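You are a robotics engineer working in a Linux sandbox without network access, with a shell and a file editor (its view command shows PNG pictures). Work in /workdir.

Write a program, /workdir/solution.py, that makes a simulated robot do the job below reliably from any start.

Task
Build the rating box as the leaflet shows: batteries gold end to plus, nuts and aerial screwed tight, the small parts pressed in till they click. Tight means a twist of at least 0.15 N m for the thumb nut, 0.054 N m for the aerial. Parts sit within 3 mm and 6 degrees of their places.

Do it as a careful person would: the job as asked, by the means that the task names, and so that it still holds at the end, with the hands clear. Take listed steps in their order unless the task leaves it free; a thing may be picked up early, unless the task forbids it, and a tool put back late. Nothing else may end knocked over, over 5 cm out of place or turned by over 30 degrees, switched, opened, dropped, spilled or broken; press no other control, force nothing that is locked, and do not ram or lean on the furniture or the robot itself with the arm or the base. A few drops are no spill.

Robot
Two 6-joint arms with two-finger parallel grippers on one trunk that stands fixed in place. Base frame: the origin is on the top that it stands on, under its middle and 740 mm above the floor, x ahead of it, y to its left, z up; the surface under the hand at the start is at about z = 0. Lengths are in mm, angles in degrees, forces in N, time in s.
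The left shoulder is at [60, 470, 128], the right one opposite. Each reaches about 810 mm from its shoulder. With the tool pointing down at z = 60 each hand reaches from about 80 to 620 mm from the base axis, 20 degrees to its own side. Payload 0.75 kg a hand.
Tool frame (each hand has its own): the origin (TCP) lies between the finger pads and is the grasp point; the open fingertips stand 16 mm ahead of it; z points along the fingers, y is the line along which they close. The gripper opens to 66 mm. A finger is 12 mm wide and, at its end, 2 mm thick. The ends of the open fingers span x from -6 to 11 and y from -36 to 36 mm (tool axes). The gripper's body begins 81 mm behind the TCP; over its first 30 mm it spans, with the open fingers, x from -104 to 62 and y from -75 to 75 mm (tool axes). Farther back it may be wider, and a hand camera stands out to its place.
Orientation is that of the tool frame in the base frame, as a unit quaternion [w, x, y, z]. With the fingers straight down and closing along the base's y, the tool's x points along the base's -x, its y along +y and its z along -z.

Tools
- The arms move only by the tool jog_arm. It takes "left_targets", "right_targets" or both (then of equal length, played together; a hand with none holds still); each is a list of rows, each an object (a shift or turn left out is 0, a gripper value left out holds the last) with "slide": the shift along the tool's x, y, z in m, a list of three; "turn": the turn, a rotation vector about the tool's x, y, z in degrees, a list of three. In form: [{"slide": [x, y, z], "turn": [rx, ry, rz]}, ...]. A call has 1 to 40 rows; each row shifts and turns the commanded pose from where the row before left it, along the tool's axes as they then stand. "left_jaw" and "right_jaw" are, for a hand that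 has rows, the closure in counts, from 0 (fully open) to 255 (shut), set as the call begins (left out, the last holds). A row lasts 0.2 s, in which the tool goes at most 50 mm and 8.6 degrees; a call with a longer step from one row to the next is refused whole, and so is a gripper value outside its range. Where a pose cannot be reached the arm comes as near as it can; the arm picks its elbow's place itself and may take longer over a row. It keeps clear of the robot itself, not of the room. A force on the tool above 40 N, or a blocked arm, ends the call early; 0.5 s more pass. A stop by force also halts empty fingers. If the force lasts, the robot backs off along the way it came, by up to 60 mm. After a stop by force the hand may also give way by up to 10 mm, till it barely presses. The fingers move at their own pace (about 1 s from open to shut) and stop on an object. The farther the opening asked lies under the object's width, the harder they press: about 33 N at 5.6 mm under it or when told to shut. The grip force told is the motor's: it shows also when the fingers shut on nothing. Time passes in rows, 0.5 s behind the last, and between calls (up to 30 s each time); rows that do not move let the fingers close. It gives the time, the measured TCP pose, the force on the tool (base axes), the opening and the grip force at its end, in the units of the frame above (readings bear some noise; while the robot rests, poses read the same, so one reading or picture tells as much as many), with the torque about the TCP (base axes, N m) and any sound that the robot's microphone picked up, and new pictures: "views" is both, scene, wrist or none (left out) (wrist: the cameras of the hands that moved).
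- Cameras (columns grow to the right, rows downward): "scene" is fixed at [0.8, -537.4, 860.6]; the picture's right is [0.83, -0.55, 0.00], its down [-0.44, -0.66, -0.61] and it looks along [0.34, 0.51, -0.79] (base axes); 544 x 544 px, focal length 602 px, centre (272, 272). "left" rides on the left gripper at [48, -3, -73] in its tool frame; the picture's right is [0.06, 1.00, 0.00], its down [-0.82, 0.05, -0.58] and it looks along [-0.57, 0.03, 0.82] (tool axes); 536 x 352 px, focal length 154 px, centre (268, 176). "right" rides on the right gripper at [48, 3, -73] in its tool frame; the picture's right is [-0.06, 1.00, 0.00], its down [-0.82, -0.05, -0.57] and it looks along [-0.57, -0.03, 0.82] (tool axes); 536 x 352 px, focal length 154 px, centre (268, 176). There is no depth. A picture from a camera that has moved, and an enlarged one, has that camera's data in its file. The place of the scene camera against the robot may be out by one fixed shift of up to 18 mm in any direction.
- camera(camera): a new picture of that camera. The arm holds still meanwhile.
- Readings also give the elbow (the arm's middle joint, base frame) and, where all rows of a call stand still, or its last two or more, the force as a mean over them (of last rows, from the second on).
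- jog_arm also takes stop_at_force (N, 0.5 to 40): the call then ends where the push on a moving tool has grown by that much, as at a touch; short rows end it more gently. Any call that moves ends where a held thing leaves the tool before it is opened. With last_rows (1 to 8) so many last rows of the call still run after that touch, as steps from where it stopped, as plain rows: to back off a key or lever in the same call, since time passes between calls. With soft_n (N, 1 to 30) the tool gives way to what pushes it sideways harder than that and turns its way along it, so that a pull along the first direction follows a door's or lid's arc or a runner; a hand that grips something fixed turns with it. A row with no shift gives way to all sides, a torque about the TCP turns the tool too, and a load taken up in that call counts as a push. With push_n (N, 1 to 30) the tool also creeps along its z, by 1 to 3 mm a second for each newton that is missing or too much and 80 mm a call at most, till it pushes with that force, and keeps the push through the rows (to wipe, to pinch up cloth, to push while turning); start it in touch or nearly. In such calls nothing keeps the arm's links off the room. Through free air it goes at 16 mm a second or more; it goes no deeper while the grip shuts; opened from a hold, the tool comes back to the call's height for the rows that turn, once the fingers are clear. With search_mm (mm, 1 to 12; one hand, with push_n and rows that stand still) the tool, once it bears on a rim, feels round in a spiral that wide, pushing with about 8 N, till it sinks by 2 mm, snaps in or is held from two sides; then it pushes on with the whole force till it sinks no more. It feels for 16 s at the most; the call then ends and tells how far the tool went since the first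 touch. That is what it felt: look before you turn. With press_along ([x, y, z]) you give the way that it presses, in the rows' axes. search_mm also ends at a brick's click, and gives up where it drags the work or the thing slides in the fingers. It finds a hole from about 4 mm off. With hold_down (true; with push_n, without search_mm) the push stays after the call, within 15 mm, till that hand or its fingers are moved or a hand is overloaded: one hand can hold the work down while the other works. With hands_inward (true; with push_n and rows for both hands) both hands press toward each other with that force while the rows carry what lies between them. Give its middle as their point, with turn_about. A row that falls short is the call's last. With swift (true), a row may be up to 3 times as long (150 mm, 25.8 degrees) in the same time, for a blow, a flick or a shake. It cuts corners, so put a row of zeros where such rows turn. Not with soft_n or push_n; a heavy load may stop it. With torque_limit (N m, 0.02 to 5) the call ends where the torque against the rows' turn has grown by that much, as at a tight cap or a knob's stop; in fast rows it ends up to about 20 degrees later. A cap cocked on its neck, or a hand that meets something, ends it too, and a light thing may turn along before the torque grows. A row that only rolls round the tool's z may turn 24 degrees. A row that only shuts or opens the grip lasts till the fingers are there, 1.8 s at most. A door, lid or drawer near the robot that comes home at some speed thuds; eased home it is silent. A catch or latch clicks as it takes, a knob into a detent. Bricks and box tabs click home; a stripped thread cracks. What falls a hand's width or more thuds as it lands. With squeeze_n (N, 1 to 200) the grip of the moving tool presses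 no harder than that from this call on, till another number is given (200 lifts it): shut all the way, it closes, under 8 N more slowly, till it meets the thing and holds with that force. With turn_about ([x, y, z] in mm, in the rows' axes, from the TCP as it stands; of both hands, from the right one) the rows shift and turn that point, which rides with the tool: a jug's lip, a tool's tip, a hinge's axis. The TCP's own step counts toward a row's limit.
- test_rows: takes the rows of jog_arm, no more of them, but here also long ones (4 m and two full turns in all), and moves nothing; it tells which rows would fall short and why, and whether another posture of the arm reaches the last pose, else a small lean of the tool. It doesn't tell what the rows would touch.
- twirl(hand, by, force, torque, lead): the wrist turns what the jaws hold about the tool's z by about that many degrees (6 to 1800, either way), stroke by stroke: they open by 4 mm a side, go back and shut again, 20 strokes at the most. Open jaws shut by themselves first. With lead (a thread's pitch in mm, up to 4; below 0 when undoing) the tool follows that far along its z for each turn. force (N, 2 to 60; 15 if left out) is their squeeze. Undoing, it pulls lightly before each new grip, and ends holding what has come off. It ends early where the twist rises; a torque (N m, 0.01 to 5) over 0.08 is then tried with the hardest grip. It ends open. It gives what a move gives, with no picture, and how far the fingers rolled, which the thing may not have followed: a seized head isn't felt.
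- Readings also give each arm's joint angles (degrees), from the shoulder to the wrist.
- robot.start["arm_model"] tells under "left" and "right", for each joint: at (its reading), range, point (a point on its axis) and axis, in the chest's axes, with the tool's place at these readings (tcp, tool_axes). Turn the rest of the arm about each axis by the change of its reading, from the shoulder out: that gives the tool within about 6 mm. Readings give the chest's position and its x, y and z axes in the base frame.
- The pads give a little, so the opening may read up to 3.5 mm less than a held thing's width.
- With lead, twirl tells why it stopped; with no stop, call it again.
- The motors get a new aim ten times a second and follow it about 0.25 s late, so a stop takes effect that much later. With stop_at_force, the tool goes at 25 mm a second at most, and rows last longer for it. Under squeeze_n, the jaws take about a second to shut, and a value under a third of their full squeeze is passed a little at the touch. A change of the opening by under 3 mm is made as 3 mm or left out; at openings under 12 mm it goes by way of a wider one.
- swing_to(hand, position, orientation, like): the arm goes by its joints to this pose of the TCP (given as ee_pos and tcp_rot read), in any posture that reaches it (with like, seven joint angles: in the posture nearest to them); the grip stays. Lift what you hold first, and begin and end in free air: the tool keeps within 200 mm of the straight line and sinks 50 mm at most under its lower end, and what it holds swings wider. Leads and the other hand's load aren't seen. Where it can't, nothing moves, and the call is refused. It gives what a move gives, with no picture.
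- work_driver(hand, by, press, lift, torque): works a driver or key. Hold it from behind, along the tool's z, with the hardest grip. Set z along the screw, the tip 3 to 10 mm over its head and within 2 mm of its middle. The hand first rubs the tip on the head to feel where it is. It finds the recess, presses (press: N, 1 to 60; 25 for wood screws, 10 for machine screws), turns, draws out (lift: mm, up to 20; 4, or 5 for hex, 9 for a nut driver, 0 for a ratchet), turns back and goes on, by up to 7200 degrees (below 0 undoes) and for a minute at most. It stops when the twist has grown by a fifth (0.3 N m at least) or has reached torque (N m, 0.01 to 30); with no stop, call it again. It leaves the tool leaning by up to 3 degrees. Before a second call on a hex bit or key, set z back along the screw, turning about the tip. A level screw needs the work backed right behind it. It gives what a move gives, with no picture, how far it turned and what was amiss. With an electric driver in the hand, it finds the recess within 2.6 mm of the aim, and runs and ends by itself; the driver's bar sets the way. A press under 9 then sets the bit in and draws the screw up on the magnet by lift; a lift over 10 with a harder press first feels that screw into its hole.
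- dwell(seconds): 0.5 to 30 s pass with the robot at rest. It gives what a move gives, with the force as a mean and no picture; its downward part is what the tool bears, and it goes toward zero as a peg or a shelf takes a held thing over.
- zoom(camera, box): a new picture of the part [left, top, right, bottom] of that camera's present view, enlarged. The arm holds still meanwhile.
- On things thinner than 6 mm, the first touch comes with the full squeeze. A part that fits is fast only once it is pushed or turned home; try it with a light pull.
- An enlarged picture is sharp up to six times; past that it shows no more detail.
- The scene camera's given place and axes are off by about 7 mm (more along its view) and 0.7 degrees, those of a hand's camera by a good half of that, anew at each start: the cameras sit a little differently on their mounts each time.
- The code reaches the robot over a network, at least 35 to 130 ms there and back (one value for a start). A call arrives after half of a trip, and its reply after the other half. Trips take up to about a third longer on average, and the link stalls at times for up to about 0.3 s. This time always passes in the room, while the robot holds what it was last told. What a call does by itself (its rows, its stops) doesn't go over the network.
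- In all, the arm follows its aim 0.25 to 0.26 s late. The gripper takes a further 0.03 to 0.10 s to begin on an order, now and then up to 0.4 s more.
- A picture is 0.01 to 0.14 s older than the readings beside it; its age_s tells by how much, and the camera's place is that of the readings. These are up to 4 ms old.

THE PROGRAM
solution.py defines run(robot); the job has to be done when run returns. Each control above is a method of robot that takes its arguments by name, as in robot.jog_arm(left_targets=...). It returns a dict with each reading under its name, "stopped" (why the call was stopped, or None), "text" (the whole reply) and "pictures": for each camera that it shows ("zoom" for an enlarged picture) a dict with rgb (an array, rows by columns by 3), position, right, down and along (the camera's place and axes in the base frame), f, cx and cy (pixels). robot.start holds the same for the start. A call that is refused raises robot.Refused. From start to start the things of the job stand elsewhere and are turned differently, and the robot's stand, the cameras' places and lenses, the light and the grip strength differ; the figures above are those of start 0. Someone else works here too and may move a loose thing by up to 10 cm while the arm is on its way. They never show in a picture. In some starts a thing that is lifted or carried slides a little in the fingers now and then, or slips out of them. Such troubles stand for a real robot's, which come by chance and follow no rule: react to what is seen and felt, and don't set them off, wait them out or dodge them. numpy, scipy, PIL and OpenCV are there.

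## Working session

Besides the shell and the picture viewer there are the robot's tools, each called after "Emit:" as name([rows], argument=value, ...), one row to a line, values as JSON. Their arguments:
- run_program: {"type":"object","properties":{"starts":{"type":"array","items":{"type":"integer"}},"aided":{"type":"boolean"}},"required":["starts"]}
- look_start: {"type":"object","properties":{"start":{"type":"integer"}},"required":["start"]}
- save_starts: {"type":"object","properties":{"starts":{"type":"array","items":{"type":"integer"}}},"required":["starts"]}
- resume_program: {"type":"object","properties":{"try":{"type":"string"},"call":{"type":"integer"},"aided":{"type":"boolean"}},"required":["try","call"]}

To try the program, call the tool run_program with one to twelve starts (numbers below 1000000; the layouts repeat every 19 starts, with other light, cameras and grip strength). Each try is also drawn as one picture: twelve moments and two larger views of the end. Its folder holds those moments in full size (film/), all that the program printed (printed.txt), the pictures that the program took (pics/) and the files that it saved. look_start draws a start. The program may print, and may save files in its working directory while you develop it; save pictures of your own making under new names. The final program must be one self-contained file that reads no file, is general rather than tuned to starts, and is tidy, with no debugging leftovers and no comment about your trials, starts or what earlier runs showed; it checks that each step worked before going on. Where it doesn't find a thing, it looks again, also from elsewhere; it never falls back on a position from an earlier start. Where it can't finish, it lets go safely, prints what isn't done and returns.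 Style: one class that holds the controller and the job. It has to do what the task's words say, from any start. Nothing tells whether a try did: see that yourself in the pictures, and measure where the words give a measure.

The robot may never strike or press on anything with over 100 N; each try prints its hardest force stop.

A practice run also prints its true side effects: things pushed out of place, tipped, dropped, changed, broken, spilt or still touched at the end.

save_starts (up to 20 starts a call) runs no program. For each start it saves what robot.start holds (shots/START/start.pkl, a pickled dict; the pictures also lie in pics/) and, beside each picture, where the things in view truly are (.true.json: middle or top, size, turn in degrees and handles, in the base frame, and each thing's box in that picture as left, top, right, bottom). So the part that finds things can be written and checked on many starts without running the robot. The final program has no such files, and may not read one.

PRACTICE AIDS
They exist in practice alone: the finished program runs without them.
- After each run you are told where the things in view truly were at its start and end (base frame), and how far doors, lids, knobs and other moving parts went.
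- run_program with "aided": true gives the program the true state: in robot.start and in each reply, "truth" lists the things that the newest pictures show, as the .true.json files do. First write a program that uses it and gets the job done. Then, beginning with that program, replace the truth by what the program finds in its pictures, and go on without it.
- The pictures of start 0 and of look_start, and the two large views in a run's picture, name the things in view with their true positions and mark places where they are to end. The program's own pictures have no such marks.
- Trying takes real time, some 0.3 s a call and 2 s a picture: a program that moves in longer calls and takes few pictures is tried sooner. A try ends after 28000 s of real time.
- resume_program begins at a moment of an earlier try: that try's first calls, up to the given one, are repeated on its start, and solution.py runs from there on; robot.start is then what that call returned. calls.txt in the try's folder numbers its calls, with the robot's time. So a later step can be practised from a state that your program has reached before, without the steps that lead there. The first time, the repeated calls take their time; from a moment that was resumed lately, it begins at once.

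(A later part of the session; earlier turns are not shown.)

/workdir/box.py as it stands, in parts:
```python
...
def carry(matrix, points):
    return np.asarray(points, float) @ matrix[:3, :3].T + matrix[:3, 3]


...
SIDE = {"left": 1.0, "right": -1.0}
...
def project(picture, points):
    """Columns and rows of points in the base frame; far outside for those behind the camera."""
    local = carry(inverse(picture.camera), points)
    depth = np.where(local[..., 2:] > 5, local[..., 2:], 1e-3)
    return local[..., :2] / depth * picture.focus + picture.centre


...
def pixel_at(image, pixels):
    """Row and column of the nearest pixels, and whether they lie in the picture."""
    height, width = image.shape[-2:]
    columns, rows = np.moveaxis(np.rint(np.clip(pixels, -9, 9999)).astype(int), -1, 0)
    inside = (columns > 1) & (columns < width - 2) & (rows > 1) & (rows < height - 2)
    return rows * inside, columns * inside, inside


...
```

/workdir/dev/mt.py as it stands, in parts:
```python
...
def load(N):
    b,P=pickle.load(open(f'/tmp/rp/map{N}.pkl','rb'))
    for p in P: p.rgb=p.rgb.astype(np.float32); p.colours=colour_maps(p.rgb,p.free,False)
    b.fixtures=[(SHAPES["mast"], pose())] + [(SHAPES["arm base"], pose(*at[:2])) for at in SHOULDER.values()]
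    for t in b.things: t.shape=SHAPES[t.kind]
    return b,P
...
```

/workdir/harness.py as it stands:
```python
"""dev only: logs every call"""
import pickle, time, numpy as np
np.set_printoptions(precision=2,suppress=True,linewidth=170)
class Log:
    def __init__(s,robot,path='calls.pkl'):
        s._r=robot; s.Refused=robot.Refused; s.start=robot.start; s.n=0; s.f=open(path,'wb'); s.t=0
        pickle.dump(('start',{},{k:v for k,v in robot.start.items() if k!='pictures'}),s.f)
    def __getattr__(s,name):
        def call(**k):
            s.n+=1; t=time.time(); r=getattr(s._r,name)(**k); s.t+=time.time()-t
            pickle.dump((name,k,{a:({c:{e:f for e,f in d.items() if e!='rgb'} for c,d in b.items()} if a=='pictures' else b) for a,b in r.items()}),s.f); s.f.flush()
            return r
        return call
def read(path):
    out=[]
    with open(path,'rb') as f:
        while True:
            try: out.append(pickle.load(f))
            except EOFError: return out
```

```bash
cd /workdir; cat src/h_handle.py
```

```text
    # ------------------------------------------------------------ taking and putting down

    def box_of(self, thing):
        return carry(self.where(thing), corners(*bounds(thing.shape)))

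    def close_look(self, hand, thing, margin):
        """Measures a thing on the table from near by."""
        for shift, turn in ((2.5, 2), (10, 10)):
            self.loosen(thing, on_table(thing.kind, shift, turn) * np.array([1, 1, 0, 0, 0, 1]))
            if self.track(self.look_at(hand, self.box_of(thing), margin + shift), thing, 0.2):
                return
        self.lose(thing)
        raise RuntimeError(f"the {thing.kind} is not where it was")

    def sink_to(self, hand, tool):
        """Goes down to a pose's height, making up for what friction holds back."""
        self.send(hand, self.aims_along(hand, self.line_to(hand, tool)), pace=6)
        for _ in range(3):
            short = (self.where(hand) - tool)[2, 3]
            if short < 0.8 or self.arms[hand].force[2] > 5:
                break
            aim = shifted(tool_at(hand, self.arms[hand].aim), z=-short)
            self.send(hand, [joints_at(hand, aim, self.arms[hand].aim)], pace=3)

    def clasp(self, hand, thing, within=3.0):
        """Shuts the fingers on a thing that lies between them. Gives whether they met it at its width."""
        arm, held = self.arms[hand], inverse(self.where(hand)) @ self.where(thing)
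        span = span_of(thing.kind, inverse(held))
        self.set_jaws(hand, 0, rest=3)
        if arm.opening < 3 or abs(arm.opening - np.ptp(span) + 1.4) > within:
            self.set_jaws(hand, max(np.ptp(span), arm.opening) + JAW_SLACK, rest=2)
            return False
        self.put(thing, hand, shifted(held, y=-span.mean()), (1.2, 0.3, 1.0, 1, 1, 1.5))
        arm.load = thing
        return True

    def pick(self, thing, move):
        """Takes a thing from the table."""
        hand = move.hand
        if thing.parent is not None:
            self.put(thing, None, move.start, (1, 1, 1, 2, 2, 2))
        thing.pose = thing.lay = move.start
        self.park(OTHER[hand])
        self.travel(hand, shifted(move.start @ move.grip, z=STANDOFF), opening=FULL_OPENING)
        self.close_look(hand, thing, 22)
        tip = carry(self.where(thing) @ move.grip, (0, 0, FINGERTIP))[2]
        above = min(self.box_of(thing)[:, 2].max() - tip + 6, 28)
        self.settle(hand, shifted(self.where(thing) @ move.grip, z=above), 2.0)
        self.close_look(hand, thing, 8)
        tool = self.where(thing) @ move.grip
        self.settle(hand, shifted(tool, z=above), 0.6, opening=width_of(thing.kind, move.grip) + JAW_SLACK)
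        self.sink_to(hand, tool)
        if not self.clasp(hand, thing):
            thing.decoys.append(middle_of(thing.shape, thing.pose))
            self.lose(thing)
            raise RuntimeError(f"the fingers missed the {thing.kind}")
        self.rise(hand, STANDOFF, pace=15)

    def tool_for(self, thing, goal):
        """The tool's pose that brings the held thing to a goal."""
        return goal @ inverse(thing.pose)

    def check_grip(self, picture, thing):
        """Measures how a thing sits in the fingers, where it may have slid. Gives whether that could be seen."""
        before = self.snapshot()
        for deviations in ((0.7, 0.1, 0.7, 0.3, 0.7, 0.3), (4, 0.3, 4, 1, 8, 1)):
            self.loosen(thing, deviations)
            if thing.kind == "lens" and thing.pose[2, 2] < 0:  # the outline of its dome does not tell how it leans
                self.pin(slice(thing.slot.start + 3, thing.slot.stop))
            if self.track(picture, thing, 0.1):
                return True
        self.restore(before)
        return False

    def let_go(self, hand, thing, parent, placed, deviations):
        """Opens the fingers and comes to rest above the thing."""
        above = shifted(self.where(hand), z=30)
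        self.relax(hand)
        self.arms[hand].load = None
        self.put(thing, parent, placed, deviations)
        self.set_jaws(hand, self.arms[hand].opening + JAW_SLACK / 2 + 3, rest=2)
        self.anchor(hand)
        self.rise(hand, 30, pace=10)
        if norm((self.where(hand) - above)[:2, 3]) > 6:
            self.settle(hand, above, 3)

    def set_down(self, hand, thing, goal):
        """Puts the held thing on the table."""
        self.travel(hand, shifted(self.tool_for(thing, goal), z=STANDOFF))
        self.check_grip(self.look_at(hand, self.box_of(thing)), thing)
        self.settle(hand, shifted(self.tool_for(thing, goal), z=10), 2)
        self.press(hand, 4, 10)
        self.let_go(hand, thing, None, shifted(goal, *(self.where(thing) - goal)[:2, 3]), on_table(thing.kind, 3, 3))
        self.rise(hand, bounds(thing.shape)[1][2])

    def receive(self, taker, thing, grip):
        """Closes in on a thing that the other hand holds out. Pictures tell where it is sideways, and a touch how far off."""
        def close_in(back, doubt):
            self.loosen(thing, (doubt, doubt, 0, 0, 0, 0))
            if not self.track(self.look_at(taker, self.box_of(thing), 4 + 3 * doubt, 5), thing, 0.2):
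                raise RuntimeError(f"the {taker} camera does not show the {thing.kind}")
            self.settle(taker, self.where(thing) @ grip @ pose(z=-back), 0.8 + back / 20)

        close_in(35, 10)
        close_in(20, 2)
        self.set_jaws(taker, 0, rest=3)
        self.send(taker, [], rest=14, push_n=4)
        tip = carry(inverse(self.where(thing)) @ self.where(taker), (3, 0, FINGERTIP))
        thing.pose = thing.pose @ pose(z=tip[2] - bounds(thing.shape)[1][2])
        self.arms[taker].lead = np.zeros(6)
        self.anchor(taker)
        self.glide(taker, self.line_to(taker, self.where(taker) @ pose(z=-15)), pace=8)
        self.set_jaws(taker, FULL_OPENING, rest=3)
        close_in(4, 2)
        close_in(0, 1)
        if not self.clasp(taker, thing, 1.5):
            raise RuntimeError(f"the {taker} hand missed the {thing.kind}")

    def hand_over(self, giver, thing):
        """Passes a thing that is held by its foot to the other hand, which takes it by its head."""
        taker = OTHER[giver]
        grips = [pose(rz=heading(inverse(thing.pose)) + turn) @ upright_grip(thing.kind) for turn in (90, -90)]
        placed, grip = self.meeting(giver, inverse(thing.pose), grips)
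        for hand, tool in ((giver, self.tool_for(thing, placed)), (taker, placed @ grip @ pose(z=-70))):
            self.travel(hand, pointing_down(270, SIDE[hand] * 200, 260))
            self.travel(hand, tool, opening=FULL_OPENING if hand == taker else None)
        self.check_grip(self.look_at(giver, self.box_of(thing)), thing)
        before = self.snapshot()
        thing.cover = finger_blocks(self.arms[giver].opening, thing.pose)
        try:
            overlap = max(block.high[2] for block in thing.cover) - carry(grip, (0, 0, FINGERTIP))[2]
            if overlap > 9 + 1.2 * (width_of(thing.kind, grip) - 16):
                raise RuntimeError(f"the {thing.kind} sits too deep in the fingers")
            self.receive(taker, thing, shifted(grip, z=np.clip(overlap - 4, 0, 2.5)))
        except RuntimeError:
            thing.cover = []
            self.restore(before)
            self.set_jaws(taker, FULL_OPENING, rest=3)
            self.back_away(taker)
            if self.holder(thing):
                self.put_aside(thing)
            raise
        thing.cover, held = [], thing.pose
        self.restore(before)
        self.put(thing, taker, held, (1.5, 0.3, 2.5, 0, 0, 0))
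        self.arms[giver].load = None
        self.set_jaws(giver, FULL_OPENING, rest=3)
        self.back_away(giver)
        self.travel(taker, pointing_down(240, SIDE[taker] * 300, 260))
        self.check_grip(self.look_at(taker, self.box_of(thing), zoom=4), thing)

    def put_aside(self, thing):
        """Puts a held thing on free table."""
        hand, room = self.holder(thing), self.room()
        best = cheapest(self.placing(thing, hand, inverse(thing.pose), stop, room) for stop in self.stopovers(thing, self.where(thing), room))
        if math.isinf(best[0]):
            raise RuntimeError(f"there is no room to put the {thing.kind} down")
        self.set_down(hand, thing, best[1])

    def back_away(self, hand):
        self.glide(hand, self.line_to(hand, self.where(hand) @ pose(z=-60)), pace=15)
        self.park(hand)

    # ------------------------------------------------------------ fitting

    def offset(self, thing, base, seat):
        """How far a thing is from its seat, along the base axes, and how far it leans."""
        placed, goal = self.where(thing), self.where(base) @ seat
        axis = 2 if thing.kind in ROUND else slice(3)
        return (placed - goal)[:3, 3], math.degrees(np.abs(placed - goal)[:3, axis].max())

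    def measure_base(self, picture, base):
        """Measures the box, which may have shifted on the table."""
        root = self.root(base)
        for shift, turn in ((0.4, 0.1), (8, 3)):
            self.loosen(root, (shift, shift, 0, 0, 0, turn))
            if self.track(picture, base, 0.05) is not False:
                return
        root.last_place, self.box_adrift = self.where(root)[:3, 3], True
        raise RuntimeError(f"the {base.kind} is not where it was")

    def rehearse(self, thing, move):
        """Measures the chassis from the pose in which the hand will hide it with this thing."""
        hand, chassis = move.hand, self.chassis
        tool = shifted(move.goal @ move.grip, z=ENTRIES[thing.kind][0] + 3.5)
        on_chassis = inverse(self.where(chassis)) @ tool
        self.park(OTHER[hand])
        self.travel(hand, shifted(tool, z=STANDOFF), opening=FULL_OPENING)
        for within in (None, 3, 2):
            if within:
                self.settle(hand, self.where(chassis) @ on_chassis, within)
            self.measure_base(self.look_at(hand, carry(self.where(hand), [(60, 0, 50), (-150, 0, 50)]), 36, 2), chassis)
        self.rehearsal = hand, self.arms[hand].q, inverse(self.where(hand)) @ self.where(chassis)
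        self.rise(hand, STANDOFF)

    def recall(self):
        """Puts the estimate of the chassis where the rehearsal saw it."""
        (hand, q, seen), self.rehearsal = self.rehearsal, None
        arm = self.arms[hand]
        now, arm.q = arm.q, q
        self.chassis.pose = self.where(hand) @ seen
        arm.q = now

    def sight(self, hand, thing, base, seat):
        """Measures the held thing, and what it goes onto, in one picture."""
        around = carry(self.where(base) @ seat, corners((-20, -20, 0), (20, 20, 0)))
        ahead = carry(self.where(hand), [(70, 0, 40), (3, 0, 12), (-20, 0, 16)])
        picture = self.look_at(hand, np.vstack([ahead, around]), 3, 2.0)
        self.check_grip(picture, thing)
        if thing is not self.hood:
            self.measure_base(picture, base)

    def hover(self, hand, thing, base, seat, within, aside=(0, 0)):
        """Brings the held thing to just above its seat."""
        tool = shifted(self.tool_for(thing, self.where(base) @ seat), *aside, ENTRIES[thing.kind][0] + 3.5)
        self.settle(hand, tool, within, bounds(thing.shape)[1][0])

    def gauge(self, hand, thing, base, seat):
        """Sees how far a thing is from its seat while it is pressed and the arm flexes; the estimate stays as it is."""
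        before = self.snapshot()
        self.loosen(self.root(base), (1, 1, 3, 0.3, 0.3, 0.2))
        self.sight(hand, thing, base, seat)
        miss = self.offset(thing, base, seat)[0]
        self.restore(before)
        return miss

    def push_in(self, hand, thing, base, seat, search):
        """Sets the held thing down on its place and pushes it in. Gives whether it is in, and how far off it first touched."""
        rim, rest = ENTRIES[thing.kind]

        def measure():
            miss = np.zeros(3) if self.clicked else self.gauge(hand, thing, base, seat)
            return miss, miss[2] < min((rim + rest) / 2, rim - 2.5) and norm(miss[:2]) < 4

        self.press(hand, 5, 11)
        first, entered = measure()
        caught = entered
        if not entered and norm(first[:2]) < search + 1:
            caught = "it sank" in (self.press(hand, 8, rows=2, search_mm=search)["stopped"] or "")
            miss, entered = measure()
            caught |= thing.kind in ROUND and norm(miss[:2]) < 2
        if thing.kind in CLICKING and (entered or caught):
            for force in (10, 15, 20):
                if not self.clicked:
                    self.press(hand, force)
            entered = measure()[1]
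        return entered, first

    def insert(self, hand, thing, base, seat):
        """Sets the held thing into its place, with a new look and aim after each miss. Gives whether it went in."""
        self.travel(hand, shifted(self.tool_for(thing, self.where(base) @ seat), z=STANDOFF))
        self.sight(hand, thing, base, seat)
        self.hover(hand, thing, base, seat, 2.5)
        if self.rehearsal:
            self.recall()
        aside, self.clicked = np.zeros(2), False
        for search in (5, 6, 8) if thing is self.hood else (2.5, 2.5, 3, 3, 4):
            self.sight(hand, thing, base, seat)
            self.hover(hand, thing, base, seat, 0.6, aside)
            before = self.offset(thing, base, seat)[0]
            entered, miss = self.push_in(hand, thing, base, seat, search)
            if entered:
                return True
            aside = 0.7 * np.clip(before - miss, -1.5, 1.5)[:2]
            self.relax(hand)
            self.rise(hand, max(ENTRIES[thing.kind][0] + 6 - self.offset(thing, base, seat)[0][2], 6), pace=6)
        self.rise(hand, STANDOFF)
        return False

    def inspect(self, hand, thing, base, seat):
        """Measures a thing that was let go in its place, if need be from farther off. Gives its offset and lean."""
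        for last in (False, False, True):
            if last:
                self.rise(hand, 15 + bounds(thing.shape)[1][2] / 2)
                self.glide(hand, self.line_to(hand, self.where(hand) @ pose(x=15)), pace=10)
            picture = self.look_at(hand, self.box_of(thing), 25, 2.5)
            if thing is self.hood:
                self.loosen(self.chassis, (3, 3, 0, 0, 0, 0.5))
            else:
                self.measure_base(picture, base)
            if self.track(picture, thing, 0.1):
                return self.offset(thing, base, seat)
            self.loosen(thing, (2.5, 2.5, 2.5, 7, 7, 3))
        self.lose(thing)
        raise RuntimeError(f"the {thing.kind} did not stay in its place")

    def thumb(self, hand, thing, base, seat, force):
        """Presses on the highest part of a thing with the shut fingertips."""
        placed = self.where(thing)
        ends = [(0, 0, -14), (0, 0, 14)] if thing.kind == "battery" else [(0, 0, bounds(thing.shape)[1][2])]
        point = max(carry(placed, ends), key=lambda each: each[2]) + (0, 0, 7 * (thing.kind == "battery"))
        tool = self.where(hand)
        tool = shifted(tool, *point - carry(tool, (3.5, 0, FINGERTIP)))
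        self.set_jaws(hand, 0, rest=2)
        self.settle(hand, shifted(tool, z=6), 1.0)
        for each in (8, force):
            self.press(hand, each)
        self.relax(hand)
        self.rise(hand, 20, pace=10)
        self.set_jaws(hand, 3 * JAW_SLACK, rest=2)

    def secure(self, hand, thing, base, seat):
        """Sees to it that a thing which was let go in its place sits right."""
        for force in (20, 30, None):
            miss, lean = self.inspect(hand, thing, base, seat)
            sits = norm(miss[:2]) < 2.5 and miss[2] < 3 and lean < (8 if self.clicked else 4.5)
            if sits and (self.clicked or thing.kind not in CLICKING or not force):
                self.put(thing, base, seat, (0.2, 0.2, 0.2, 0.1, 0.1, 0.05))
                thing.fitted = True
                return
            if norm(miss[:2]) > 4 or thing.kind not in CLICKING or not force:
                break
            self.thumb(hand, thing, base, seat, force)
        self.put(thing, None, self.where(thing), (1, 1, 1, 2, 2, 2))
        raise RuntimeError(f"the {thing.kind} does not sit right")

    def roll_range(self, hand):
        """How far the wrist can roll back and forth from where it is, with the hand clear of everything."""
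        tool, room, points = self.where(hand), self.room(), gripper_points(30)
        ends = []
        for turns in np.outer((-1, 1), np.arange(20, 111, 10)):
            clouds = np.array([carry(tool @ pose(rz=turn), points[points[:, 2] < -60]) for turn in turns])
            free = (clearance(room, clouds, 10) >= 8) & (np.abs(self.arms[hand].q[5] - SIDE[hand] * turns) < 155)
            ends.append(turns[max(np.append(free, False).argmin() - 1, 0)])
        return ends

    def run_down(self, hand, thing, opening, by):
        """Turns a thing on its thread, stroke by stroke, till it resists. Gives how far it was turned."""
        arm, (twist, pitch, step) = self.arms[hand], THREADS[thing.kind]
        start, end = self.roll_range(hand)[::int(np.sign(by))]
        middle, turned, at = arm.q[5], 0, 0
        while abs(turned) < abs(by):
            stopped = self.roll(hand, end - at, step, 0, torque_limit=0.05 + twist / 3 if by > 0 else 1.0)
            stroke = SIDE[hand] * (middle - arm.q[5]) - at
            turned, at = turned + stroke, at + stroke
            if stopped:
                break
            self.send(hand, [joints_at(hand, tool_at(hand, arm.aim) @ pose(z=pitch * stroke / 360), arm.aim)], opening=opening)
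            self.roll(hand, start - at, 22, opening)
            at = start
        self.set_jaws(hand, opening, rest=3)
        self.roll(hand, -at, 22, opening)
        return turned

    def tighten(self, hand, thing, opening):
        """Turns a thing on in small steps while the wrist feels the twist. Gives the highest twist that it held."""
        def felt_after_step(jaws):
            self.roll(hand, 2.5, 2.5, jaws)
            return self.arms[hand].torque[2]

        self.roll(hand, -20, 22, opening)
        friction = np.mean([felt_after_step(opening) for _ in range(4)])
        felt, twist = [felt_after_step(0), felt_after_step(0)], 0
        while len(felt) < 10 and twist < THREADS[thing.kind][0] + 0.06:
            felt.append(felt_after_step(0))
            twist = max(twist, np.mean(felt[-3:]) - friction)
        self.set_jaws(hand, opening, rest=3)
        return twist

    def screw(self, hand, thing, base, seat, height):
        """Turns a thing that stands on its thread till it is down and tight, centring the fingers anew for each bout."""
        enough, pitch, _ = THREADS[thing.kind]
        grip = pose(rz=heading(inverse(self.where(base) @ seat) @ self.where(hand)) + 180) @ upright_grip(thing.kind)
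        opening = width_of(thing.kind, grip) + 8
        resisted, stuck = False, 0
        self.arms[hand].load = None
        self.put(thing, base, shifted(seat, z=height), (0.3, 0.3, 1, 0.5, 0.5, 0))
        for bout in range(12):
            twist, turned, before = 0, 0, height
            self.relax(hand)
            if resisted and height < 2:
                twist, resisted = self.tighten(hand, thing, opening), False
            else:
                by = -500 if stuck == 2 else 1300
                turned = self.run_down(hand, thing, opening, by)
                resisted = 0 <= turned < by
            self.put(thing, base, shifted(seat, z=max(height - pitch * turned / 360, 0)), (0.3, 0.3, 1, 0.5, 0.5, 0))
            self.loosen(self.root(base), (1.5, 1.5, 0, 0, 0, 0.5))
            self.anchor(hand)
            self.glide(hand, self.line_to(hand, shifted(self.where(thing) @ grip, z=16)), pace=6)
            height = max(self.inspect(hand, thing, base, seat)[0][2], 0)
            if twist > enough + (0.045 if bout < 5 else 0.025) and height < 2:
                thing.fitted = True
                self.rise(hand, bounds(thing.shape)[1][2], pace=10)
                return
            stuck = (stuck + 1) % 3 if height > max(before - 0.7, 2) else 0
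            self.settle(hand, self.where(thing) @ grip, 0.6)
        raise RuntimeError(f"the {thing.kind} does not get tight")

    def come_back(self, hand, thing, base, seat, grip):
        """Returns to a thing that was left in its place before it was made fast, and finishes with it."""
        self.put(thing, base, shifted(seat, z=2), (0.4, 0.4, 3, 0.5, 0.5, 0.1))
        self.park(OTHER[hand])
        self.travel(hand, shifted(self.where(thing) @ grip, z=70), opening=width_of(thing.kind, grip) + 9)
        for above in (50, 25):
            self.settle(hand, shifted(self.where(thing) @ grip, z=above), 1.5)
            height = max(self.inspect(hand, thing, base, seat)[0][2], 0)
        if thing.kind in THREADS:
            self.settle(hand, self.where(thing) @ grip, 0.6)
            self.screw(hand, thing, base, seat, height)
        else:
            self.secure(hand, thing, base, seat)
```

```bash
cd /workdir; cat src/i_job.py; cat dev/devbox.py; cat dev/ed.py; cat solution.py
```

```text
    # ------------------------------------------------------------ the job

    def advance(self, thing, base, seat):
        """Makes the next move that brings a thing nearer to its seat."""
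        if self.box_adrift:
            self.find(self.chassis)
        if thing.pose is None:
            self.find(thing)
        move = self.plan(thing, self.where(base) @ seat)
        hand = move.hand
        target = inverse(self.where(base)) @ move.goal if move.final else None
        if not self.holder(thing):
            miss, lean = self.offset(thing, base, seat)
            if move.final and (thing.parent is base or (thing.kind in THREADS and norm(miss[:2]) < 7 and lean < 10)):
                self.come_back(hand, thing, base, target, move.grip)
                return
            self.rehearsal = None
            if move.final and thing.kind in ("board", "hood"):
                self.rehearse(thing, move)
            self.pick(thing, move)
        if move.goal is None:
            self.hand_over(hand, thing)
        elif not move.final:
            self.set_down(hand, thing, move.goal)
        elif not self.insert(hand, thing, base, target):
            self.put_aside(thing)
            self.lose(thing)
            raise RuntimeError(f"the {thing.kind} would not go in")
        elif thing.kind in THREADS:
            self.screw(hand, thing, base, target, ENTRIES[thing.kind][1])
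        else:
            self.let_go(hand, thing, base, target, (0.4, 0.4, 1, 0.3, 0.3, 0.1) if thing is self.hood else (0.5, 0.5, 2, 2, 2, 1))
            self.secure(hand, thing, base, target)

    def back_off(self):
        """Lifts the hands clear of whatever they may be touching."""
        for hand in SIDE:
            self.anchor(hand)
            if self.where(hand)[2, 3] < 130:
                self.send(hand, self.aims_along(hand, self.line_to(hand, shifted(self.where(hand), z=40))), pace=15)
                self.anchor(hand)

    def install(self, kind, base, seat):
        """Does one step of the leaflet, starting over from the present state after each setback."""
        spare = [thing for thing in self.things if thing.kind == kind and not thing.fitted]
        goal = (self.where(base) @ seat)[:3, 3]
        thing = min(spare, key=lambda each: math.inf if each.pose is None else norm(self.where(each)[:3, 3] - goal))
        for _ in range(14):
            try:
                self.advance(thing, base, seat)
            except (RuntimeError, self.robot.Refused) as setback:
                print(f"{kind}: {setback}")
                self.back_off()
            if thing.fitted:
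                return
        raise RuntimeError(f"the {kind} could not be fitted")

    def leave(self, hand):
        """Puts down what the hand holds, on free table or else right below it, and takes the hand out of the way."""
        thing = self.arms[hand].load
        try:
            if thing is not None:
                self.put_aside(thing)
        except (RuntimeError, self.robot.Refused):
            if self.holder(thing):
                self.anchor(hand)
                for _ in range(4):
                    self.press(hand, 4, 25)
                self.let_go(hand, thing, None, self.where(thing), (3, 3, 3, 5, 5, 5))
        self.park(hand)

    def run(self):
        try:
            for hand in SIDE:
                self.calibrate(hand)
            self.survey()
            for kind, base, seat in STEPS:
                self.install(kind, getattr(self, base), seat)
        except (RuntimeError, self.robot.Refused) as failure:
            print(f"Giving up: {failure}")
        for hand in SIDE:
            try:
                self.leave(hand)
            except (RuntimeError, self.robot.Refused) as failure:
                print(f"The {hand} hand is not parked: {failure}")
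        missing = [thing.kind for thing in self.things[1:] if not thing.fitted]
        print(f"Not fitted: {', '.join(missing)}." if missing else "The rating box is built.")


def run(robot):
    RatingBox(robot).run()
"""dev only: logging subclass, checkpoints"""
import sys; sys.path[:0]=['/workdir']
import re, pickle, os, time, traceback
from box import *
from harness import Log
from PIL import Image, ImageDraw
def overlay(b,pic,things=None,text=''):
    im=(255*(pic.rgb.clip(0,255)/255)**.75).astype(np.uint8)
    im[cv2.morphologyEx(pic.free.astype(np.uint8),cv2.MORPH_GRADIENT,np.ones((2,2)))>0]=(0,200,255)
    eye=pic.camera[:3,3]
    for t in things or b.known():
        W=b.where(t); L=outline(t.shape,carry(inverse(W),eye),max(.3,3*norm(W[:3,3]-eye)/pic.focus)); P=carry(W,L[:,:3])
        if not len(P) or not in_view(pic,P).any(): continue
        r,c,i=pixel_at(pic.free,project(pic,P[~b.blocked(pic,P,t,W)])); im[r[i],c[i]]=(255,0,255)
    im=Image.fromarray(im); ImageDraw.Draw(im).text((3,3),text,fill=(255,255,0)); return im
KIND={'rating box chassis':'chassis','circuit board':'board','rating box hood':'hood','radio module':'radio','thumb nut':'nut','volume knob':'knob','lamp lens':'lens'}
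kind_of=lambda n:KIND.get(n,n.split()[0])
class Dev(RatingBox):
    npic=0; keep=False; truth=()
    def __getstate__(s): return {k:v for k,v in s.__dict__.items() if k not in('robot','pic')}
    def log(s,*a):
        with open('log.txt','a') as f: print(s.robot.n,*a,file=f)
    def save(s,name):
        s.calls=s.robot.n; pickle.dump(s,open(name+'.pkl','wb')); s.log('SAVED',name)
    def take_in(s,reply):
        s.reply=reply
        if reply['stopped'] or reply.get('heard') or 'strokes' in reply: s.log('REPLY',reply['stopped'],reply.get('heard'),reply.get('fingers rolled',''))
        r=super().take_in(reply)
        return r
    def shoot(s,hand,box=None):
        reply = s.robot.zoom(camera=hand, box=box) if box else s.robot.camera(camera=hand)
        s.truth=reply.get('truth',()); s.npic+=1
        s.pic=s.develop(hand, next(iter(reply["pictures"].values()))); s.pic.n=s.npic; s.pic.notes=''
        s.draw(s.pic); return s.pic
    def draw(s,pic): os.makedirs('ov',exist_ok=True); overlay(s,pic,text=f'{pic.n} {pic.hand} {pic.notes}').save(f'ov/{pic.n:03d}.jpg',quality=88)
    def match(s,*a): s.lastmatch=r=super().match(*a); return r
    def track(s,pic,thing,*a,**k):
        before=s.against_camera(pic,thing)[0]; before=inverse(pic.camera)@before; s.lastshare=None
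        r=super().track(pic,thing,*a,**k)
        if r is not None:
            after=s.against_camera(pic,thing)[0]; d=twist_of(inverse(pose(*after[:3,3]))@after@inverse(pic.camera@before)@pose(*after[:3,3]))
            s.log(f' pic{pic.n} {thing.kind} {r} score {s.lastmatch.score:.2f} share {s.lastmatch.share:.2f} moved',d.round(1))
            pic.notes+=f' {thing.kind}:{int(r)}'; s.draw(pic)
            if s.keep and norm((after-pic.camera)[:3,3])<260:
                os.makedirs('tr',exist_ok=True); pickle.dump((SimpleNamespace(rgb=pic.rgb.astype(np.float16),free=pic.free,focus=pic.focus,centre=pic.centre,camera=pic.camera.copy()),after,thing.parent if isinstance(thing.parent,str) else None),open(f'tr/{pic.n:03d}_{thing.kind}.pkl','wb'))
        return r
    def settle(s,hand,tool,*a,**k):
        n=s.robot.n; r=super().settle(hand,tool,*a,**k); W=s.where(hand)
        s.log(' settle',s.robot.n-n,(W-tool)[:3,3].round(1),turn_of(W@inverse(tool)).round(1)); return r
    cur=None
    def truez(s,th):
        T=[t for t in s.truth if kind_of(t['name'])==th.kind and norm(np.subtract(t['centre'],s.where(th)[:3,3])[:2])<30] if th.pose is not None else []
        return [(t['centre'][2],t['tilt']) for t in T]
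    def off(s):
        if not s.cur or len(s.cur)!=3: return ''
        th,base,seat=s.cur
        if th.pose is None or s.root(base).pose is None: return 'lost'
        G=s.where(base)@seat; W=s.where(th); C=s.where(s.chassis)[:3,:3]
        return f'off {(C.T@(W-G)[:3,3]).round(1)} lean {s.offset(th,base,seat)[1]:.1f}'
    def plan(s,thing,*a,**k):
        t=time.time(); m=super().plan(thing,*a,**k); G=m.goal
        s.log(f'PLAN {thing.kind} {m.hand} cost {m.cost:.1f} final {m.final} from',m.start[:3,3].round(),'to',None if G is None else G[:3,3].round(),f'pitch {math.degrees(math.acos(min(1,-(m.start@m.grip)[2,2]))):.0f} {time.time()-t:.0f}s'); s.move=m; return m
    def clasp(s,hand,thing,*a):
        r=super().clasp(hand,thing,*a); s.log(f'CLASP {thing.kind} {r} open {s.arms[hand].opening} pad',carry(thing.pose,(0,0,HOLDS[thing.kind][0])).round(1)); return r
    drops=()
    def travel(s,hand,tool,**k):
        th=s.arms[hand].load
        if th is None or s.step not in s.drops: return super().travel(hand,tool,**k)
        s.drops=[d for d in s.drops if d!=s.step]; rb=s.robot; key=hand+'_targets'; n=np.random.default_rng(rb.n).integers(2,6)
        class Once:
            def __getattr__(_,a): return getattr(rb,a)
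            def jog_arm(_,**kw):
                s.robot=rb; rows=kw[key]; rb.jog_arm(**{key:rows[:n]}); r=rb.jog_arm(**{key:rows[n:n+2]+[{}]*3,hand+'_jaw':0}); s.take_in(r); s.lose(th); s.setbacks=getattr(s,'setbacks',0)-1
                s.log('DROPPED',th.kind,'from',th.last_place.round()); raise RuntimeError('dropped')
        s.robot=Once(); super().travel(hand,tool,**k)
    def find(s,th):
        n=s.npic
        try: super().find(th)
        finally:
            T=[(t['centre'],t['tilt']) for t in s.robot.camera(camera='scene').get('truth',[])+list(s.truth) if kind_of(t['name'])==th.kind]
            s.log('FOUND',th.kind,None if th.pose is None else (middle_of(th.shape,s.where(th)).round().tolist(),round(math.degrees(math.acos(np.clip(s.where(th)[2,2],-1,1))))),f'pics {n+1}-{s.npic}','true',sorted(set(map(str,T))))
    def sightings(s,pictures,wanted,astray,tries):
        r=super().sightings(pictures,wanted,astray,tries)
        if astray:
            o={}
            for a,k,p in r: o.setdefault((round(math.degrees(math.acos(np.clip(p[2,2],-1,1)))),tuple((middle_of(SHAPES[k],p)/(30,30,20)).round())),(round(float(a),2),middle_of(SHAPES[k],p).round().astype(int).tolist()))
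            s.log('SIGHTED' if tries==1 else 'EXAMINE',[p.n for p in pictures],[(v[0],k[0],v[1]) for k,v in o.items()][:4])
        return r
    def insert(s,hand,thing,base,seat):
        s.cur=thing,base,seat; r=super().insert(hand,thing,base,seat); return r
    def hover(s,hand,thing,base,seat,within,*a):
        super().hover(hand,thing,base,seat,within,*a)
        if within<1: s.log('HOVER',s.off(),'pad',carry(thing.pose,(0,0,HOLDS[thing.kind][0])).round(1),'q',s.arms[hand].q.round(),'truetilt',[t['tilt'] for t in s.truth if kind_of(t['name'])==thing.kind])
    def gauge(s,*a):
        m=super().gauge(*a); s.log('GAUGE',(s.where(s.chassis)[:3,:3].T@m).round(1),'pic',s.npic,'true',s.truez(a[1])); return m
    def press(s,hand,force,rows=8,**k):
        r=super().press(hand,force,rows,**k)
        s.log(f'PUSH {force} {"search" if "search_mm" in k else ""}',s.off(),'F',s.arms[hand].force,'open',s.arms[hand].opening,'click' if s.clicked else '',*re.findall(r'since the first touch.*',r['text'])); return r
    def receive(s,taker,thing,grip):
        z=thing.pose[2,3]; s.log('RECEIVE held',thing.pose[:3,3].round(1),'grip z',grip[2,3].round(1)); 
        try: super().receive(taker,thing,grip)
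        finally: s.log('RECEIVED',thing.parent,s.lastheld)
    def loosen(s,thing,d):
        if getattr(thing,'cover',0): s.lastheld=thing.pose[:3,3].round(1); s.log(' held',s.lastheld)
        super().loosen(thing,d)
    lastheld=None
    def set_down(s,hand,thing,goal):
        s.cur=None; s.log('SETDOWN',thing.kind,goal[:3,3].round()); super().set_down(hand,thing,goal)
    def let_go(s,hand,thing,*a):
        W=s.where(hand); z=s.where(thing)[2,3]; super().let_go(hand,thing,*a); s.log('LETGO z',round(z,1),'rose',(s.where(hand)-W)[:3,3].round(1))
    def inspect(s,hand,thing,base,seat):
        r=super().inspect(hand,thing,base,seat); s.log('INSPECT',s.off(),'pic',s.npic,'true',s.truez(thing)); return r
    def roll(s,hand,by,step,opening,**k):
        r=super().roll(hand,by,step,opening,**k); s.felt=getattr(s,'felt',[])+[s.arms[hand].torque[2]]; return r
    def run_down(s,hand,*a):
        s.felt=[]; W=s.where(hand); r=super().run_down(hand,*a); s.log('RUNDOWN',round(r),np.array(s.felt),'from z',W[2,3].round(1),'drift',(s.where(hand)-W)[:3,3].round(1)); return r
    def tighten(s,hand,*a):
        s.felt=[]; W=s.where(hand); r=super().tighten(hand,*a); s.log('TIGHTEN',round(r,3),np.array(s.felt),'from z',W[2,3].round(1),'drift',(s.where(hand)-W)[:3,3].round(1)); return r
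    def back_off(s):
        s.log('SETBACK',traceback.format_exc().strip().split('\n')[-1],[f.name for f in traceback.extract_tb(sys.exc_info()[2]) if 'box.py' in f.filename and 'devbox' not in f.filename][2:]); s.setbacks=getattr(s,'setbacks',0)+1
        s.save(f'setback{s.robot.n}')
        if s.setbacks>s.patience: raise SystemError('too many setbacks')
        super().back_off()
    patience=6; stop=99
    def install(s,kind,base,seat):
        i=sum(t.fitted for t in s.things)
        if i>=s.stop: raise SystemError('stop')
        s.step=i; s.cur=None
        if s.skip: s.setbacks=0
        s.log(f'STEP {i} {kind}')
        try: super().install(kind,base,seat)
        except SystemError:
            if not s.skip or kind in('board','hood'): raise
            for h in SIDE: s.leave(h)
            th=[t for t in s.things if t.kind==kind and not t.fitted][0]; th.fitted=True; s.log('SKIPPED',kind)
        s.log('TRUE',tell(s,kind)); s.save(f'done{i}')
    skip=False; step=-1
    def survey(s):
        super().survey(); s.log('SURVEY missing',[t.kind for t in s.things if t.pose is None]); s.save('surveyed')
def resume(robot,path):
    b=pickle.load(open('/workdir/runs/'+path+'.pkl','rb')); b.robot=Log(robot); b.robot.n=b.calls; open('offset','w').write(str(b.calls)); b.setbacks=0
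    vars(b).setdefault('rehearsal',None); vars(b).setdefault('box_adrift',False); b.clicked=False
    for a in b.arms.values(): vars(a).setdefault('torque',np.zeros(3))
    for t in b.things:
        t.shape=SHAPES[t.kind]; vars(t).setdefault("cover",[]); vars(t).setdefault("lay",pose()); vars(t).setdefault("decoys",[]); vars(t).setdefault('last_place',np.array([300.,0,0]))
    return b
def tell(b,*kinds):
    """true pose of things relative to the true chassis"""
    T=b.robot.camera(camera='scene').get('truth',[])+list(b.truth)
    T=list({(t['name'],round(t['centre'][0]/9),round(t['centre'][1]/9)):t for t in T[::-1]}.values())
    ch=[t for t in T if 'chassis' in t['name']]
    if not ch: return ''
    C=pose(*ch[-1]['centre'][:2],0,rz=ch[-1]['yaw']); s=f"chassis {ch[-1]['centre'][:2]} {ch[-1]['yaw']}"
    for t in T:
        if kind_of(t['name']) in kinds and abs(carry(inverse(C),t['centre'])[1])<40: s+=f" | {kind_of(t['name'])} {carry(inverse(C),t['centre']).round()} yaw {wrap(t['yaw']-heading(C)):.0f} tilt {t['tilt']}"
    return s
def go(robot,path=None,**k):
    t0=time.time(); c0=time.process_time(); b=resume(robot,path) if path else Dev(Log(robot)); vars(b).update(k)
    try:
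        if path:
            for kind,base,seat in STEPS[sum(t.fitted for t in b.things):]: b.install(kind,getattr(b,base),seat)
            for h in SIDE: b.park(h)
        else: b.run()
    except SystemError: pass
    except Exception: b.log("CRASH",traceback.format_exc()[-700:])
    b.log('END',sum(t.fitted for t in b.things),'fitted, setbacks',getattr(b,'setbacks',0),'pics',b.npic,f'wall {time.time()-t0:.0f} robot {b.robot.t:.0f} cpu {time.process_time()-c0:.0f}'); b.log('FINAL',tell(b,*KINDS[1:]))
import re
def sub(f,a,b,n=1):
    s=open('/workdir/src/'+f).read(); assert s.count(a)>=1,(f,a); open('/workdir/src/'+f,'w').write(s.replace(a,b) if n==0 else s.replace(a,b,n))
def method(f,name,new):
    s=open('/workdir/src/'+f).read(); m=re.search(r'    def '+name+r'\(.*?(?=\n    def |\n    # ---|\n\ndef |\Z)',s,re.S); assert m,name
    open('/workdir/src/'+f,'w').write(s[:m.start()]+(new.strip('\n')+'\n'+s[m.end():] if new else s[m.end()+1:]))
def func(f,name,new):
    s=open('/workdir/src/'+f).read(); m=re.search(r'^def '+name+r'\(.*?(?=\n\n\n|\n?\Z)',s,re.S|re.M); assert m,name
    open('/workdir/src/'+f,'w').write(s[:m.start()]+(new.strip('\n')+s[m.end():] if new else s[m.end()+3:]))
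import sys,os; sys.path[:0]=['/workdir/dev']
from devbox import *
def run(robot):
    n=int(os.getcwd().split('start')[-1])
    small=[0,1,3,4,6,7,8,9,10,11,12,13,14,15]
    drops={12:[0,4,6,9,13,15],13:[1,3,7,10,14],14:[0,3,6,11,13,15],15:[1,4,7,8,14],16:[3,4,6,12,13,15],17:[0,3,7,9,14],18:[1,4,6,10,13,14],
           0:[2,3,7,14,15],1:[2,4,6,13,15],2:[2,5,8,14],3:[5,3,7,13,15],19:[0,2,5,6,14]}[n]
    go(robot,patience=4,skip=True,drops=drops)
```

```bash
cd /workdir; cat dev/mt.py; ls /tmp/rp/ | head -30; cat lg.sh; cat dev/pl.py; cat dev/why.py
```

```text
import sys; sys.path[:0]=['/workdir/dev']
from devbox import *
import box
class D(Dev):
    def log(s,*a): pass
    def draw(s,p): pass
def load(N):
    b,P=pickle.load(open(f'/tmp/rp/map{N}.pkl','rb'))
    for p in P: p.rgb=p.rgb.astype(np.float32); p.colours=colour_maps(p.rgb,p.free,False)
    b.fixtures=[(SHAPES["mast"], pose())] + [(SHAPES["arm base"], pose(*at[:2])) for at in SHOULDER.values()]
    for t in b.things: t.shape=SHAPES[t.kind]
    return b,P
if __name__=='__main__':
    ims=[]; orig=box.leaflet_foot
    def lf(c):
        r=orig(c); im=np.zeros((*GRID_SIZE,3),np.uint8)+90; im[c<0]=(170,120,60); im[c>0]=255
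        if r is not None:
            for p in np.linspace(-210,210,200): im[cells_of(carry(r,(0,p,0)))]=(255,0,0)
        ims.append(im[250:520,130:630][::-1,::-1]); print(N,None if r is None else (r[:2,3],round(heading(r)))); return r
    box.leaflet_foot=lf
    for N in map(int,sys.argv[1:]):
        b,P=load(N); b.map_table(P)
    while len(ims)%3: ims.append(ims[0]*0)
    Image.fromarray(np.vstack([np.hstack(ims[i:i+3]) for i in range(0,len(ims),3)])).save('/workdir/v/a.png')
cg
log.txt
map0.pkl
map1.pkl
map10.pkl
map11.pkl
map12.pkl
map13.pkl
map14.pkl
map15.pkl
map16.pkl
map17.pkl
map18.pkl
map2.pkl
map3.pkl
map4.pkl
map5.pkl
map6.pkl
map7.pkl
map8.pkl
map9.pkl
ov
#!/bin/bash
# usage: lg.sh RUN [from-step] [to-step] [-a]
f=/workdir/runs/$1/log.txt
awk -v a=${2:-0} -v b=${3:-99} -v all=$4 '$2=="STEP"{s=$3; on=1} (on||a==0)&&s>=a&&s<=b&&(all!=""||($0!~/ pic[0-9]+ .*True| settle |SAVED|REPLY None snap/)){print}' $f | sed 's/  */ /g; s/\[ /[/g; s/ \]/]/g' | cut -c1-190
import sys; sys.path[:0]=['/workdir/dev']
from devbox import *
def dry(path):
    b=pickle.load(open(path,'rb')); out=[]; b.log=lambda *a:None
    for t in b.things: t.shape=SHAPES[t.kind]; t.lay=pose()
    for kind,base,seat in STEPS:
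        th=[t for t in b.things if t.kind==kind and not t.fitted][0]; base=getattr(b,base); o=kind[:4]+':'; t0=time.time()
        for k in range(5):
            try: m=b.plan(th,b.where(base)@seat)
            except RuntimeError as e: o+='FAIL'; break
            o+=f'{m.hand[0]}{m.cost:.0f}'+('' if m.final else 'h' if m.goal is None else 's')
            if m.final: break
            if th.parent is None: th.lay=m.start
            if m.goal is None: th.parent=OTHER[m.hand]; th.pose=inverse(upright_grip(kind))
            else: th.parent=None; th.pose=m.goal
        out.append(o+(f'({time.time()-t0:.0f}s)' if time.time()-t0>2 else ''))
        th.parent,th.pose,th.fitted=base,seat,True
    return out
if __name__=='__main__':
    for p in sys.argv[1:]: print(p[-7:],*dry(f'runs/{p}/surveyed.pkl'))
import sys; sys.path[:0]=['/workdir/dev']
from devbox import *
b=pickle.load(open(sys.argv[1],'rb')); b.log=lambda *a:None
for t in b.things:
    t.shape=SHAPES[t.kind]
    if t.pose is not None and not t.fitted: print(t.kind,b.where(t)[:3,3].round(),round(heading(b.where(t))),end='; ')
print()
kind=sys.argv[2]; th=[t for t in b.things if t.kind==kind and not t.fitted][0]
_,base,seat=[s for s in STEPS if s[0]==kind][0]; seat=b.where(getattr(b,base))@seat
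room=b.room(but=(th,)); T=b.takes(th,b.where(th),room)
for c,h,spun,g in T:
    tool=spun@g; print('take',round(c,1),h,'pitch',round(math.degrees(math.acos(-tool[2,2]))),'yaw',round(heading(tool)),'place',round(b.placing(th,h,g,seat,room)[0],1))
S=b.stopovers(th,seat,room); print(len(S),'stops',[(s[:2,3].round().tolist(),round(heading(s))) for s in S[:100:5]])
```

```bash
cd /workdir; cat > dev/cb.py <<'E'
import sys; sys.path[:0]=['/workdir/dev']
from mt import *
for N in range(19):
    b,P=load(N); o=[]
    for hand in SIDE:
        W=[];H=[]
        for p in P:
            if p.hand!=hand: continue
            w=p.free&(p.colours[-1]>.9); W.append(p.rgb[w][::7])
            pts=carry(b.hood.pose,np.mgrid[-160:161:4,17:24:3,43.7:44:9].reshape(3,-1).T); r,c,i=pixel_at(p.free,project(p,pts)); i&=p.free[r,c]
            x=p.rgb[r[i],c[i]]; H.append(x[(x.min(1)>60)&(x.max(1)<245)])
        W=np.vstack(W);H=np.vstack(H)
        f=lambda X:(np.median(X[:,0]/X[:,1]),np.median(X[:,2]/X[:,1]),np.median(X[:,1])) if len(X)>10 else (0,0,0)
        o.append('wood %.2f %.2f %3.0f hood %.2f %.2f %3.0f'%(*f(W),*f(H)))
    print(N,' | '.join(o))
E
python dev/cb.py
```

```text
0 wood 1.36 0.61 114 hood 1.04 0.92 190 | wood 1.44 0.56 109 hood 1.08 0.90 215
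1 wood 1.32 0.68 150 hood 1.02 0.95 238 | wood 1.38 0.66 146 hood 1.06 0.93 225
2 wood 1.33 0.56 122 hood 1.01 0.87 228 | wood 1.41 0.53 101 hood 1.05 0.88 196
3 wood 1.29 0.61 117 hood 0.99 0.92 234 | wood 1.36 0.57 127 hood 1.03 0.89 218
4 wood 1.28 0.63 129 hood 1.00 0.91 202 | wood 1.35 0.52  94 hood 1.00 0.90 193
5 wood 1.36 0.59 120 hood 1.04 0.89 226 | wood 1.38 0.53 117 hood 1.04 0.85 220
6 wood 1.30 0.55 109 hood 0.99 0.88 191 | wood 1.37 0.49 108 hood 1.03 0.86 205
7 wood 1.38 0.64 121 hood 1.06 0.93 208 | wood 1.42 0.61 106 hood 1.06 0.94 207
8 wood 1.39 0.59 115 hood 1.06 0.90 197 | wood 1.46 0.55 113 hood 1.10 0.87 202
9 wood 1.31 0.64 118 hood 1.03 0.91 194 | wood 1.34 0.56 104 hood 1.00 0.92 226
10 wood 1.31 0.70 134 hood 1.04 0.94 182 | wood 1.32 0.67 121 hood 1.02 0.94 215
11 wood 1.37 0.58 108 hood 1.05 0.89 182 | wood 1.37 0.56 119 hood 1.03 0.89 209
12 wood 1.33 0.64 125 hood 1.09 0.87 174 | wood 1.38 0.58 119 hood 1.04 0.91 225
13 wood 1.38 0.58 119 hood 1.09 0.86 157 | wood 1.36 0.57 114 hood 1.02 0.90 214
14 wood 1.38 0.62 146 hood 1.07 0.89 227 | wood 1.41 0.59 127 hood 0.00 0.00   0
15 wood 1.33 0.58 106 hood 1.01 0.90 202 | wood 1.40 0.52  90 hood 1.04 0.90 181
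16 wood 1.33 0.64 120 hood 0.00 0.00   0 | wood 1.38 0.55  90 hood 1.04 0.90 178
17 wood 1.46 0.57 121 hood 1.12 0.84 202 | wood 1.37 0.54 122 hood 1.04 0.88 226
18 wood 1.39 0.56 116 hood 1.06 0.86 213 | wood 1.47 0.53 106 hood 1.11 0.85 213
```

```bash
cd /workdir; cat runs/05[01]*/log.txt runs/04*/log.txt | grep ' REPLY ' | cut -d' ' -f3- | sed 's/[0-9.]\+/N/g' | sort | uniq -c | sort -rn | cut -c1-230 | head -40; ./lg.sh 051_start2 12 12 -a | cut -c1-170 | tail -40
```

```text
    185 None snap 
     26 None None N
     25 the twist at the wrist rose to the torque asked for None N
     25 stopped in row N (right hand): the torque grew by the amount asked; the commanded pose is now the measured one None 
     21 stopped in row N (left hand): the torque grew by the amount asked; the commanded pose is now the measured one None 
     18 None thud 
     12 stopped in row N (right hand): it sank and bears again, or is held from two sides; the commanded pose is now the measured one snap 
     10 stopped in row N (right hand): it sank and bears again, or is held from two sides; the commanded pose is now the measured one None 
      9 stopped in row N (left hand): it sank and bears again, or is held from two sides; the commanded pose is now the measured one snap 
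      5 the grip shut on nothing None N
      5 stopped in row N (left hand): it sank and bears again, or is held from two sides; the commanded pose is now the measured one None 
      4 stopped in row N (right hand): the held thing left the tool; the commanded pose is now the measured one None 
      2 stopped in row N (left hand): the held thing left the tool; the commanded pose is now the measured one None 
      2 stopped in row N (left hand): the force on the tool passed its limit at N N (the readings are from after the stop); the commanded pose is now the measured one None 
      2 None pop 
      1 stopped in row N (right hand): the held thing left the tool; the commanded pose is now the measured one pop 
      1 it has come off its thread and is still held pop N
612 STEP 12 blue
612 PLAN blue right cost 3.3 final True from [501. -276. -0.] to [289. 104. 41.] pitch 20 0s
615 pic134 blue True score 0.96 share 0.88 moved [-2.2 -0.4 -0.1 0. 0.4 -0.]
616 settle 1 [0.3 1.1 2.5] [0.3 -0.2 0.5]
617 pic135 blue True score 0.96 share 0.74 moved [0.3 -0.6 0. 0. 0.2 0.1]
622 settle 5 [0.7 -0.1 0.7] [-0. -0. -0.3]
624 CLASP blue True open 25.3 pad [2.3 0. 14.1]
627 pic136 blue True score 0.83 share 0.72 moved [0.2 -0.2 0.3 -3.6 -0.7 0.3]
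627 pic136 hood True score 0.95 share 0.81 moved [4.4 1.7 -0.1 0.4 -0.8 0.2]
629 settle 2 [1.8 0.1 1.] [0.1 -0.2 0.2]
630 pic137 blue True score 0.83 share 0.75 moved [-0. -0.5 0.1 -0.8 0.1 -0.]
630 pic137 hood True score 0.93 share 0.74 moved [1.1 -0.1 -0.1 -0. -0.2 -0.1]
631 settle 1 [-0.3 -0.4 -0.7] [0. 0.1 0.2]
631 HOVER off [-0.4 0.4 13.8] lean 0.1 pad [1.8 0.1 13.9] q [64. 41. 58. 16. 59. -23.] truetilt [4]
632 PUSH 5 off [-0.4 -0.7 1.6] lean 0.1 F [-1.3 -2. 4.] open 25.3 
633 pic138 blue True score 0.91 share 0.72 moved [-0. -0.4 0.1 -0.7 0.1 -0.]
633 pic138 hood True score 0.91 share 0.70 moved [0.2 -0.2 -0.1 -0. -0. -0.1]
633 GAUGE [-0.7 -0.5 1.9] pic 138 true [(56.0, 5)]
634 PUSH 10 off [-1. -0.9 0.5] lean 0.1 F [1.4 1.3 11.3] open 25.3 
635 REPLY None snap 
635 PUSH 15 off [-0.9 -1. 0.3] lean 0.3 F [2.1 4.5 15.1] open 25.3 click
638 REPLY None pop 
640 LETGO z 40.9 rose [1. 2.2 33.1]
641 pic139 hood True score 0.91 share 0.79 moved [-0.4 0.3 -0.1 0. 0.1 -0.]
641 pic139 blue True score 0.86 share 0.84 moved [0.6 -0.1 0.6 -1.5 -0.9 -0.]
641 INSPECT off [-0.1 -0.5 0.5] lean 1.5 pic 139 true [(55.0, 0)]
642 TRUE chassis [293.0, 45.0] 90.0 | blue [66. 4. 55.] yaw 115 tilt 0
642 SAVED done12
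```

```bash
cd /workdir; python dev/calls.py 051_start2 633 641; cat dev/calls.py; cat dev/harness.py | head -40
```

```text
633 zoom r 0  {} None None None None  
634 jog_arm r 13 [10.7 -1.1  7.2] {'push_n': 10} 1347.2 [292.2, 101.2, 74.8] [1.4, 1.3, 11.3] 25.3  
635 jog_arm r 11 [ 6.6 -0.2  4.5] {'push_n': 15} 1350.0 [292.3, 101.2, 74.6] [2.1, 4.5, 15.1] 25.3 snap 
636 jog_arm r 6 [-26.5   1.1 -29. ] {} 1351.7 [292.0, 101.2, 74.8] [1.1, 3.0, -3.4] 25.3  
637 jog_arm r 3 [2.3 1.7 4.2] {} 1352.9 [292.0, 101.2, 74.7] [0.6, 0.2, 6.7] 25.3  
638 jog_arm r 4 [-8.1 -0.1 -8.7] {} 1354.3 [291.8, 101.6, 76.1] [-0.7, -1.9, 0.0] 25.3 pop 
639 jog_arm r 2 [0 0 0] {'right_jaw': 122} 1355.4 [291.9, 101.8, 76.4] [0.3, -0.5, -1.9] 34.3  
640 jog_arm r 6 [-18.7   4.5 -34.4] {} 1357.2 [292.7, 103.3, 107.7] [0.3, -0.3, -1.4] 34.3  
641 zoom r 0  {} None None None None  
"""python dev/calls.py RUN from to [-t]"""
import sys,glob; sys.path[:0]=['/workdir']
from harness import *
C=read('/workdir/runs/'+sys.argv[1]+'/calls.pkl')
import re
off=0
try:
    off=int(open('/workdir/runs/'+sys.argv[1]+'/offset').read())
except Exception: pass
for i in range(int(sys.argv[2]),int(sys.argv[3])+1):
    n,k,r=C[i-off]
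    h='left' if 'left_targets' in k or k.get('camera')=='left' or k.get('hand')=='left' else 'right'
    rows=k.get(h+'_targets',[]); sl=np.sum([x.get('slide',[0,0,0]) for x in rows],0)*1000 if rows else ''
    print(i,n,h[0],len(rows),np.round(sl,1) if len(rows) else '',{a:(np.round(b,2).tolist() if not isinstance(b,str) else b) for a,b in k.items() if 'targets' not in a and a not in('box','camera','hand','press_along')},r.get('time_s'),r.get(h+'_ee_pos'),r.get(h+'_wrist_force'),r.get(h+'_opening'),r.get('heard') or '',r['stopped'] or '')
    if '-t' in sys.argv: print('   ',r['text'][:900])cat: dev/harness.py: No such file or directory
```

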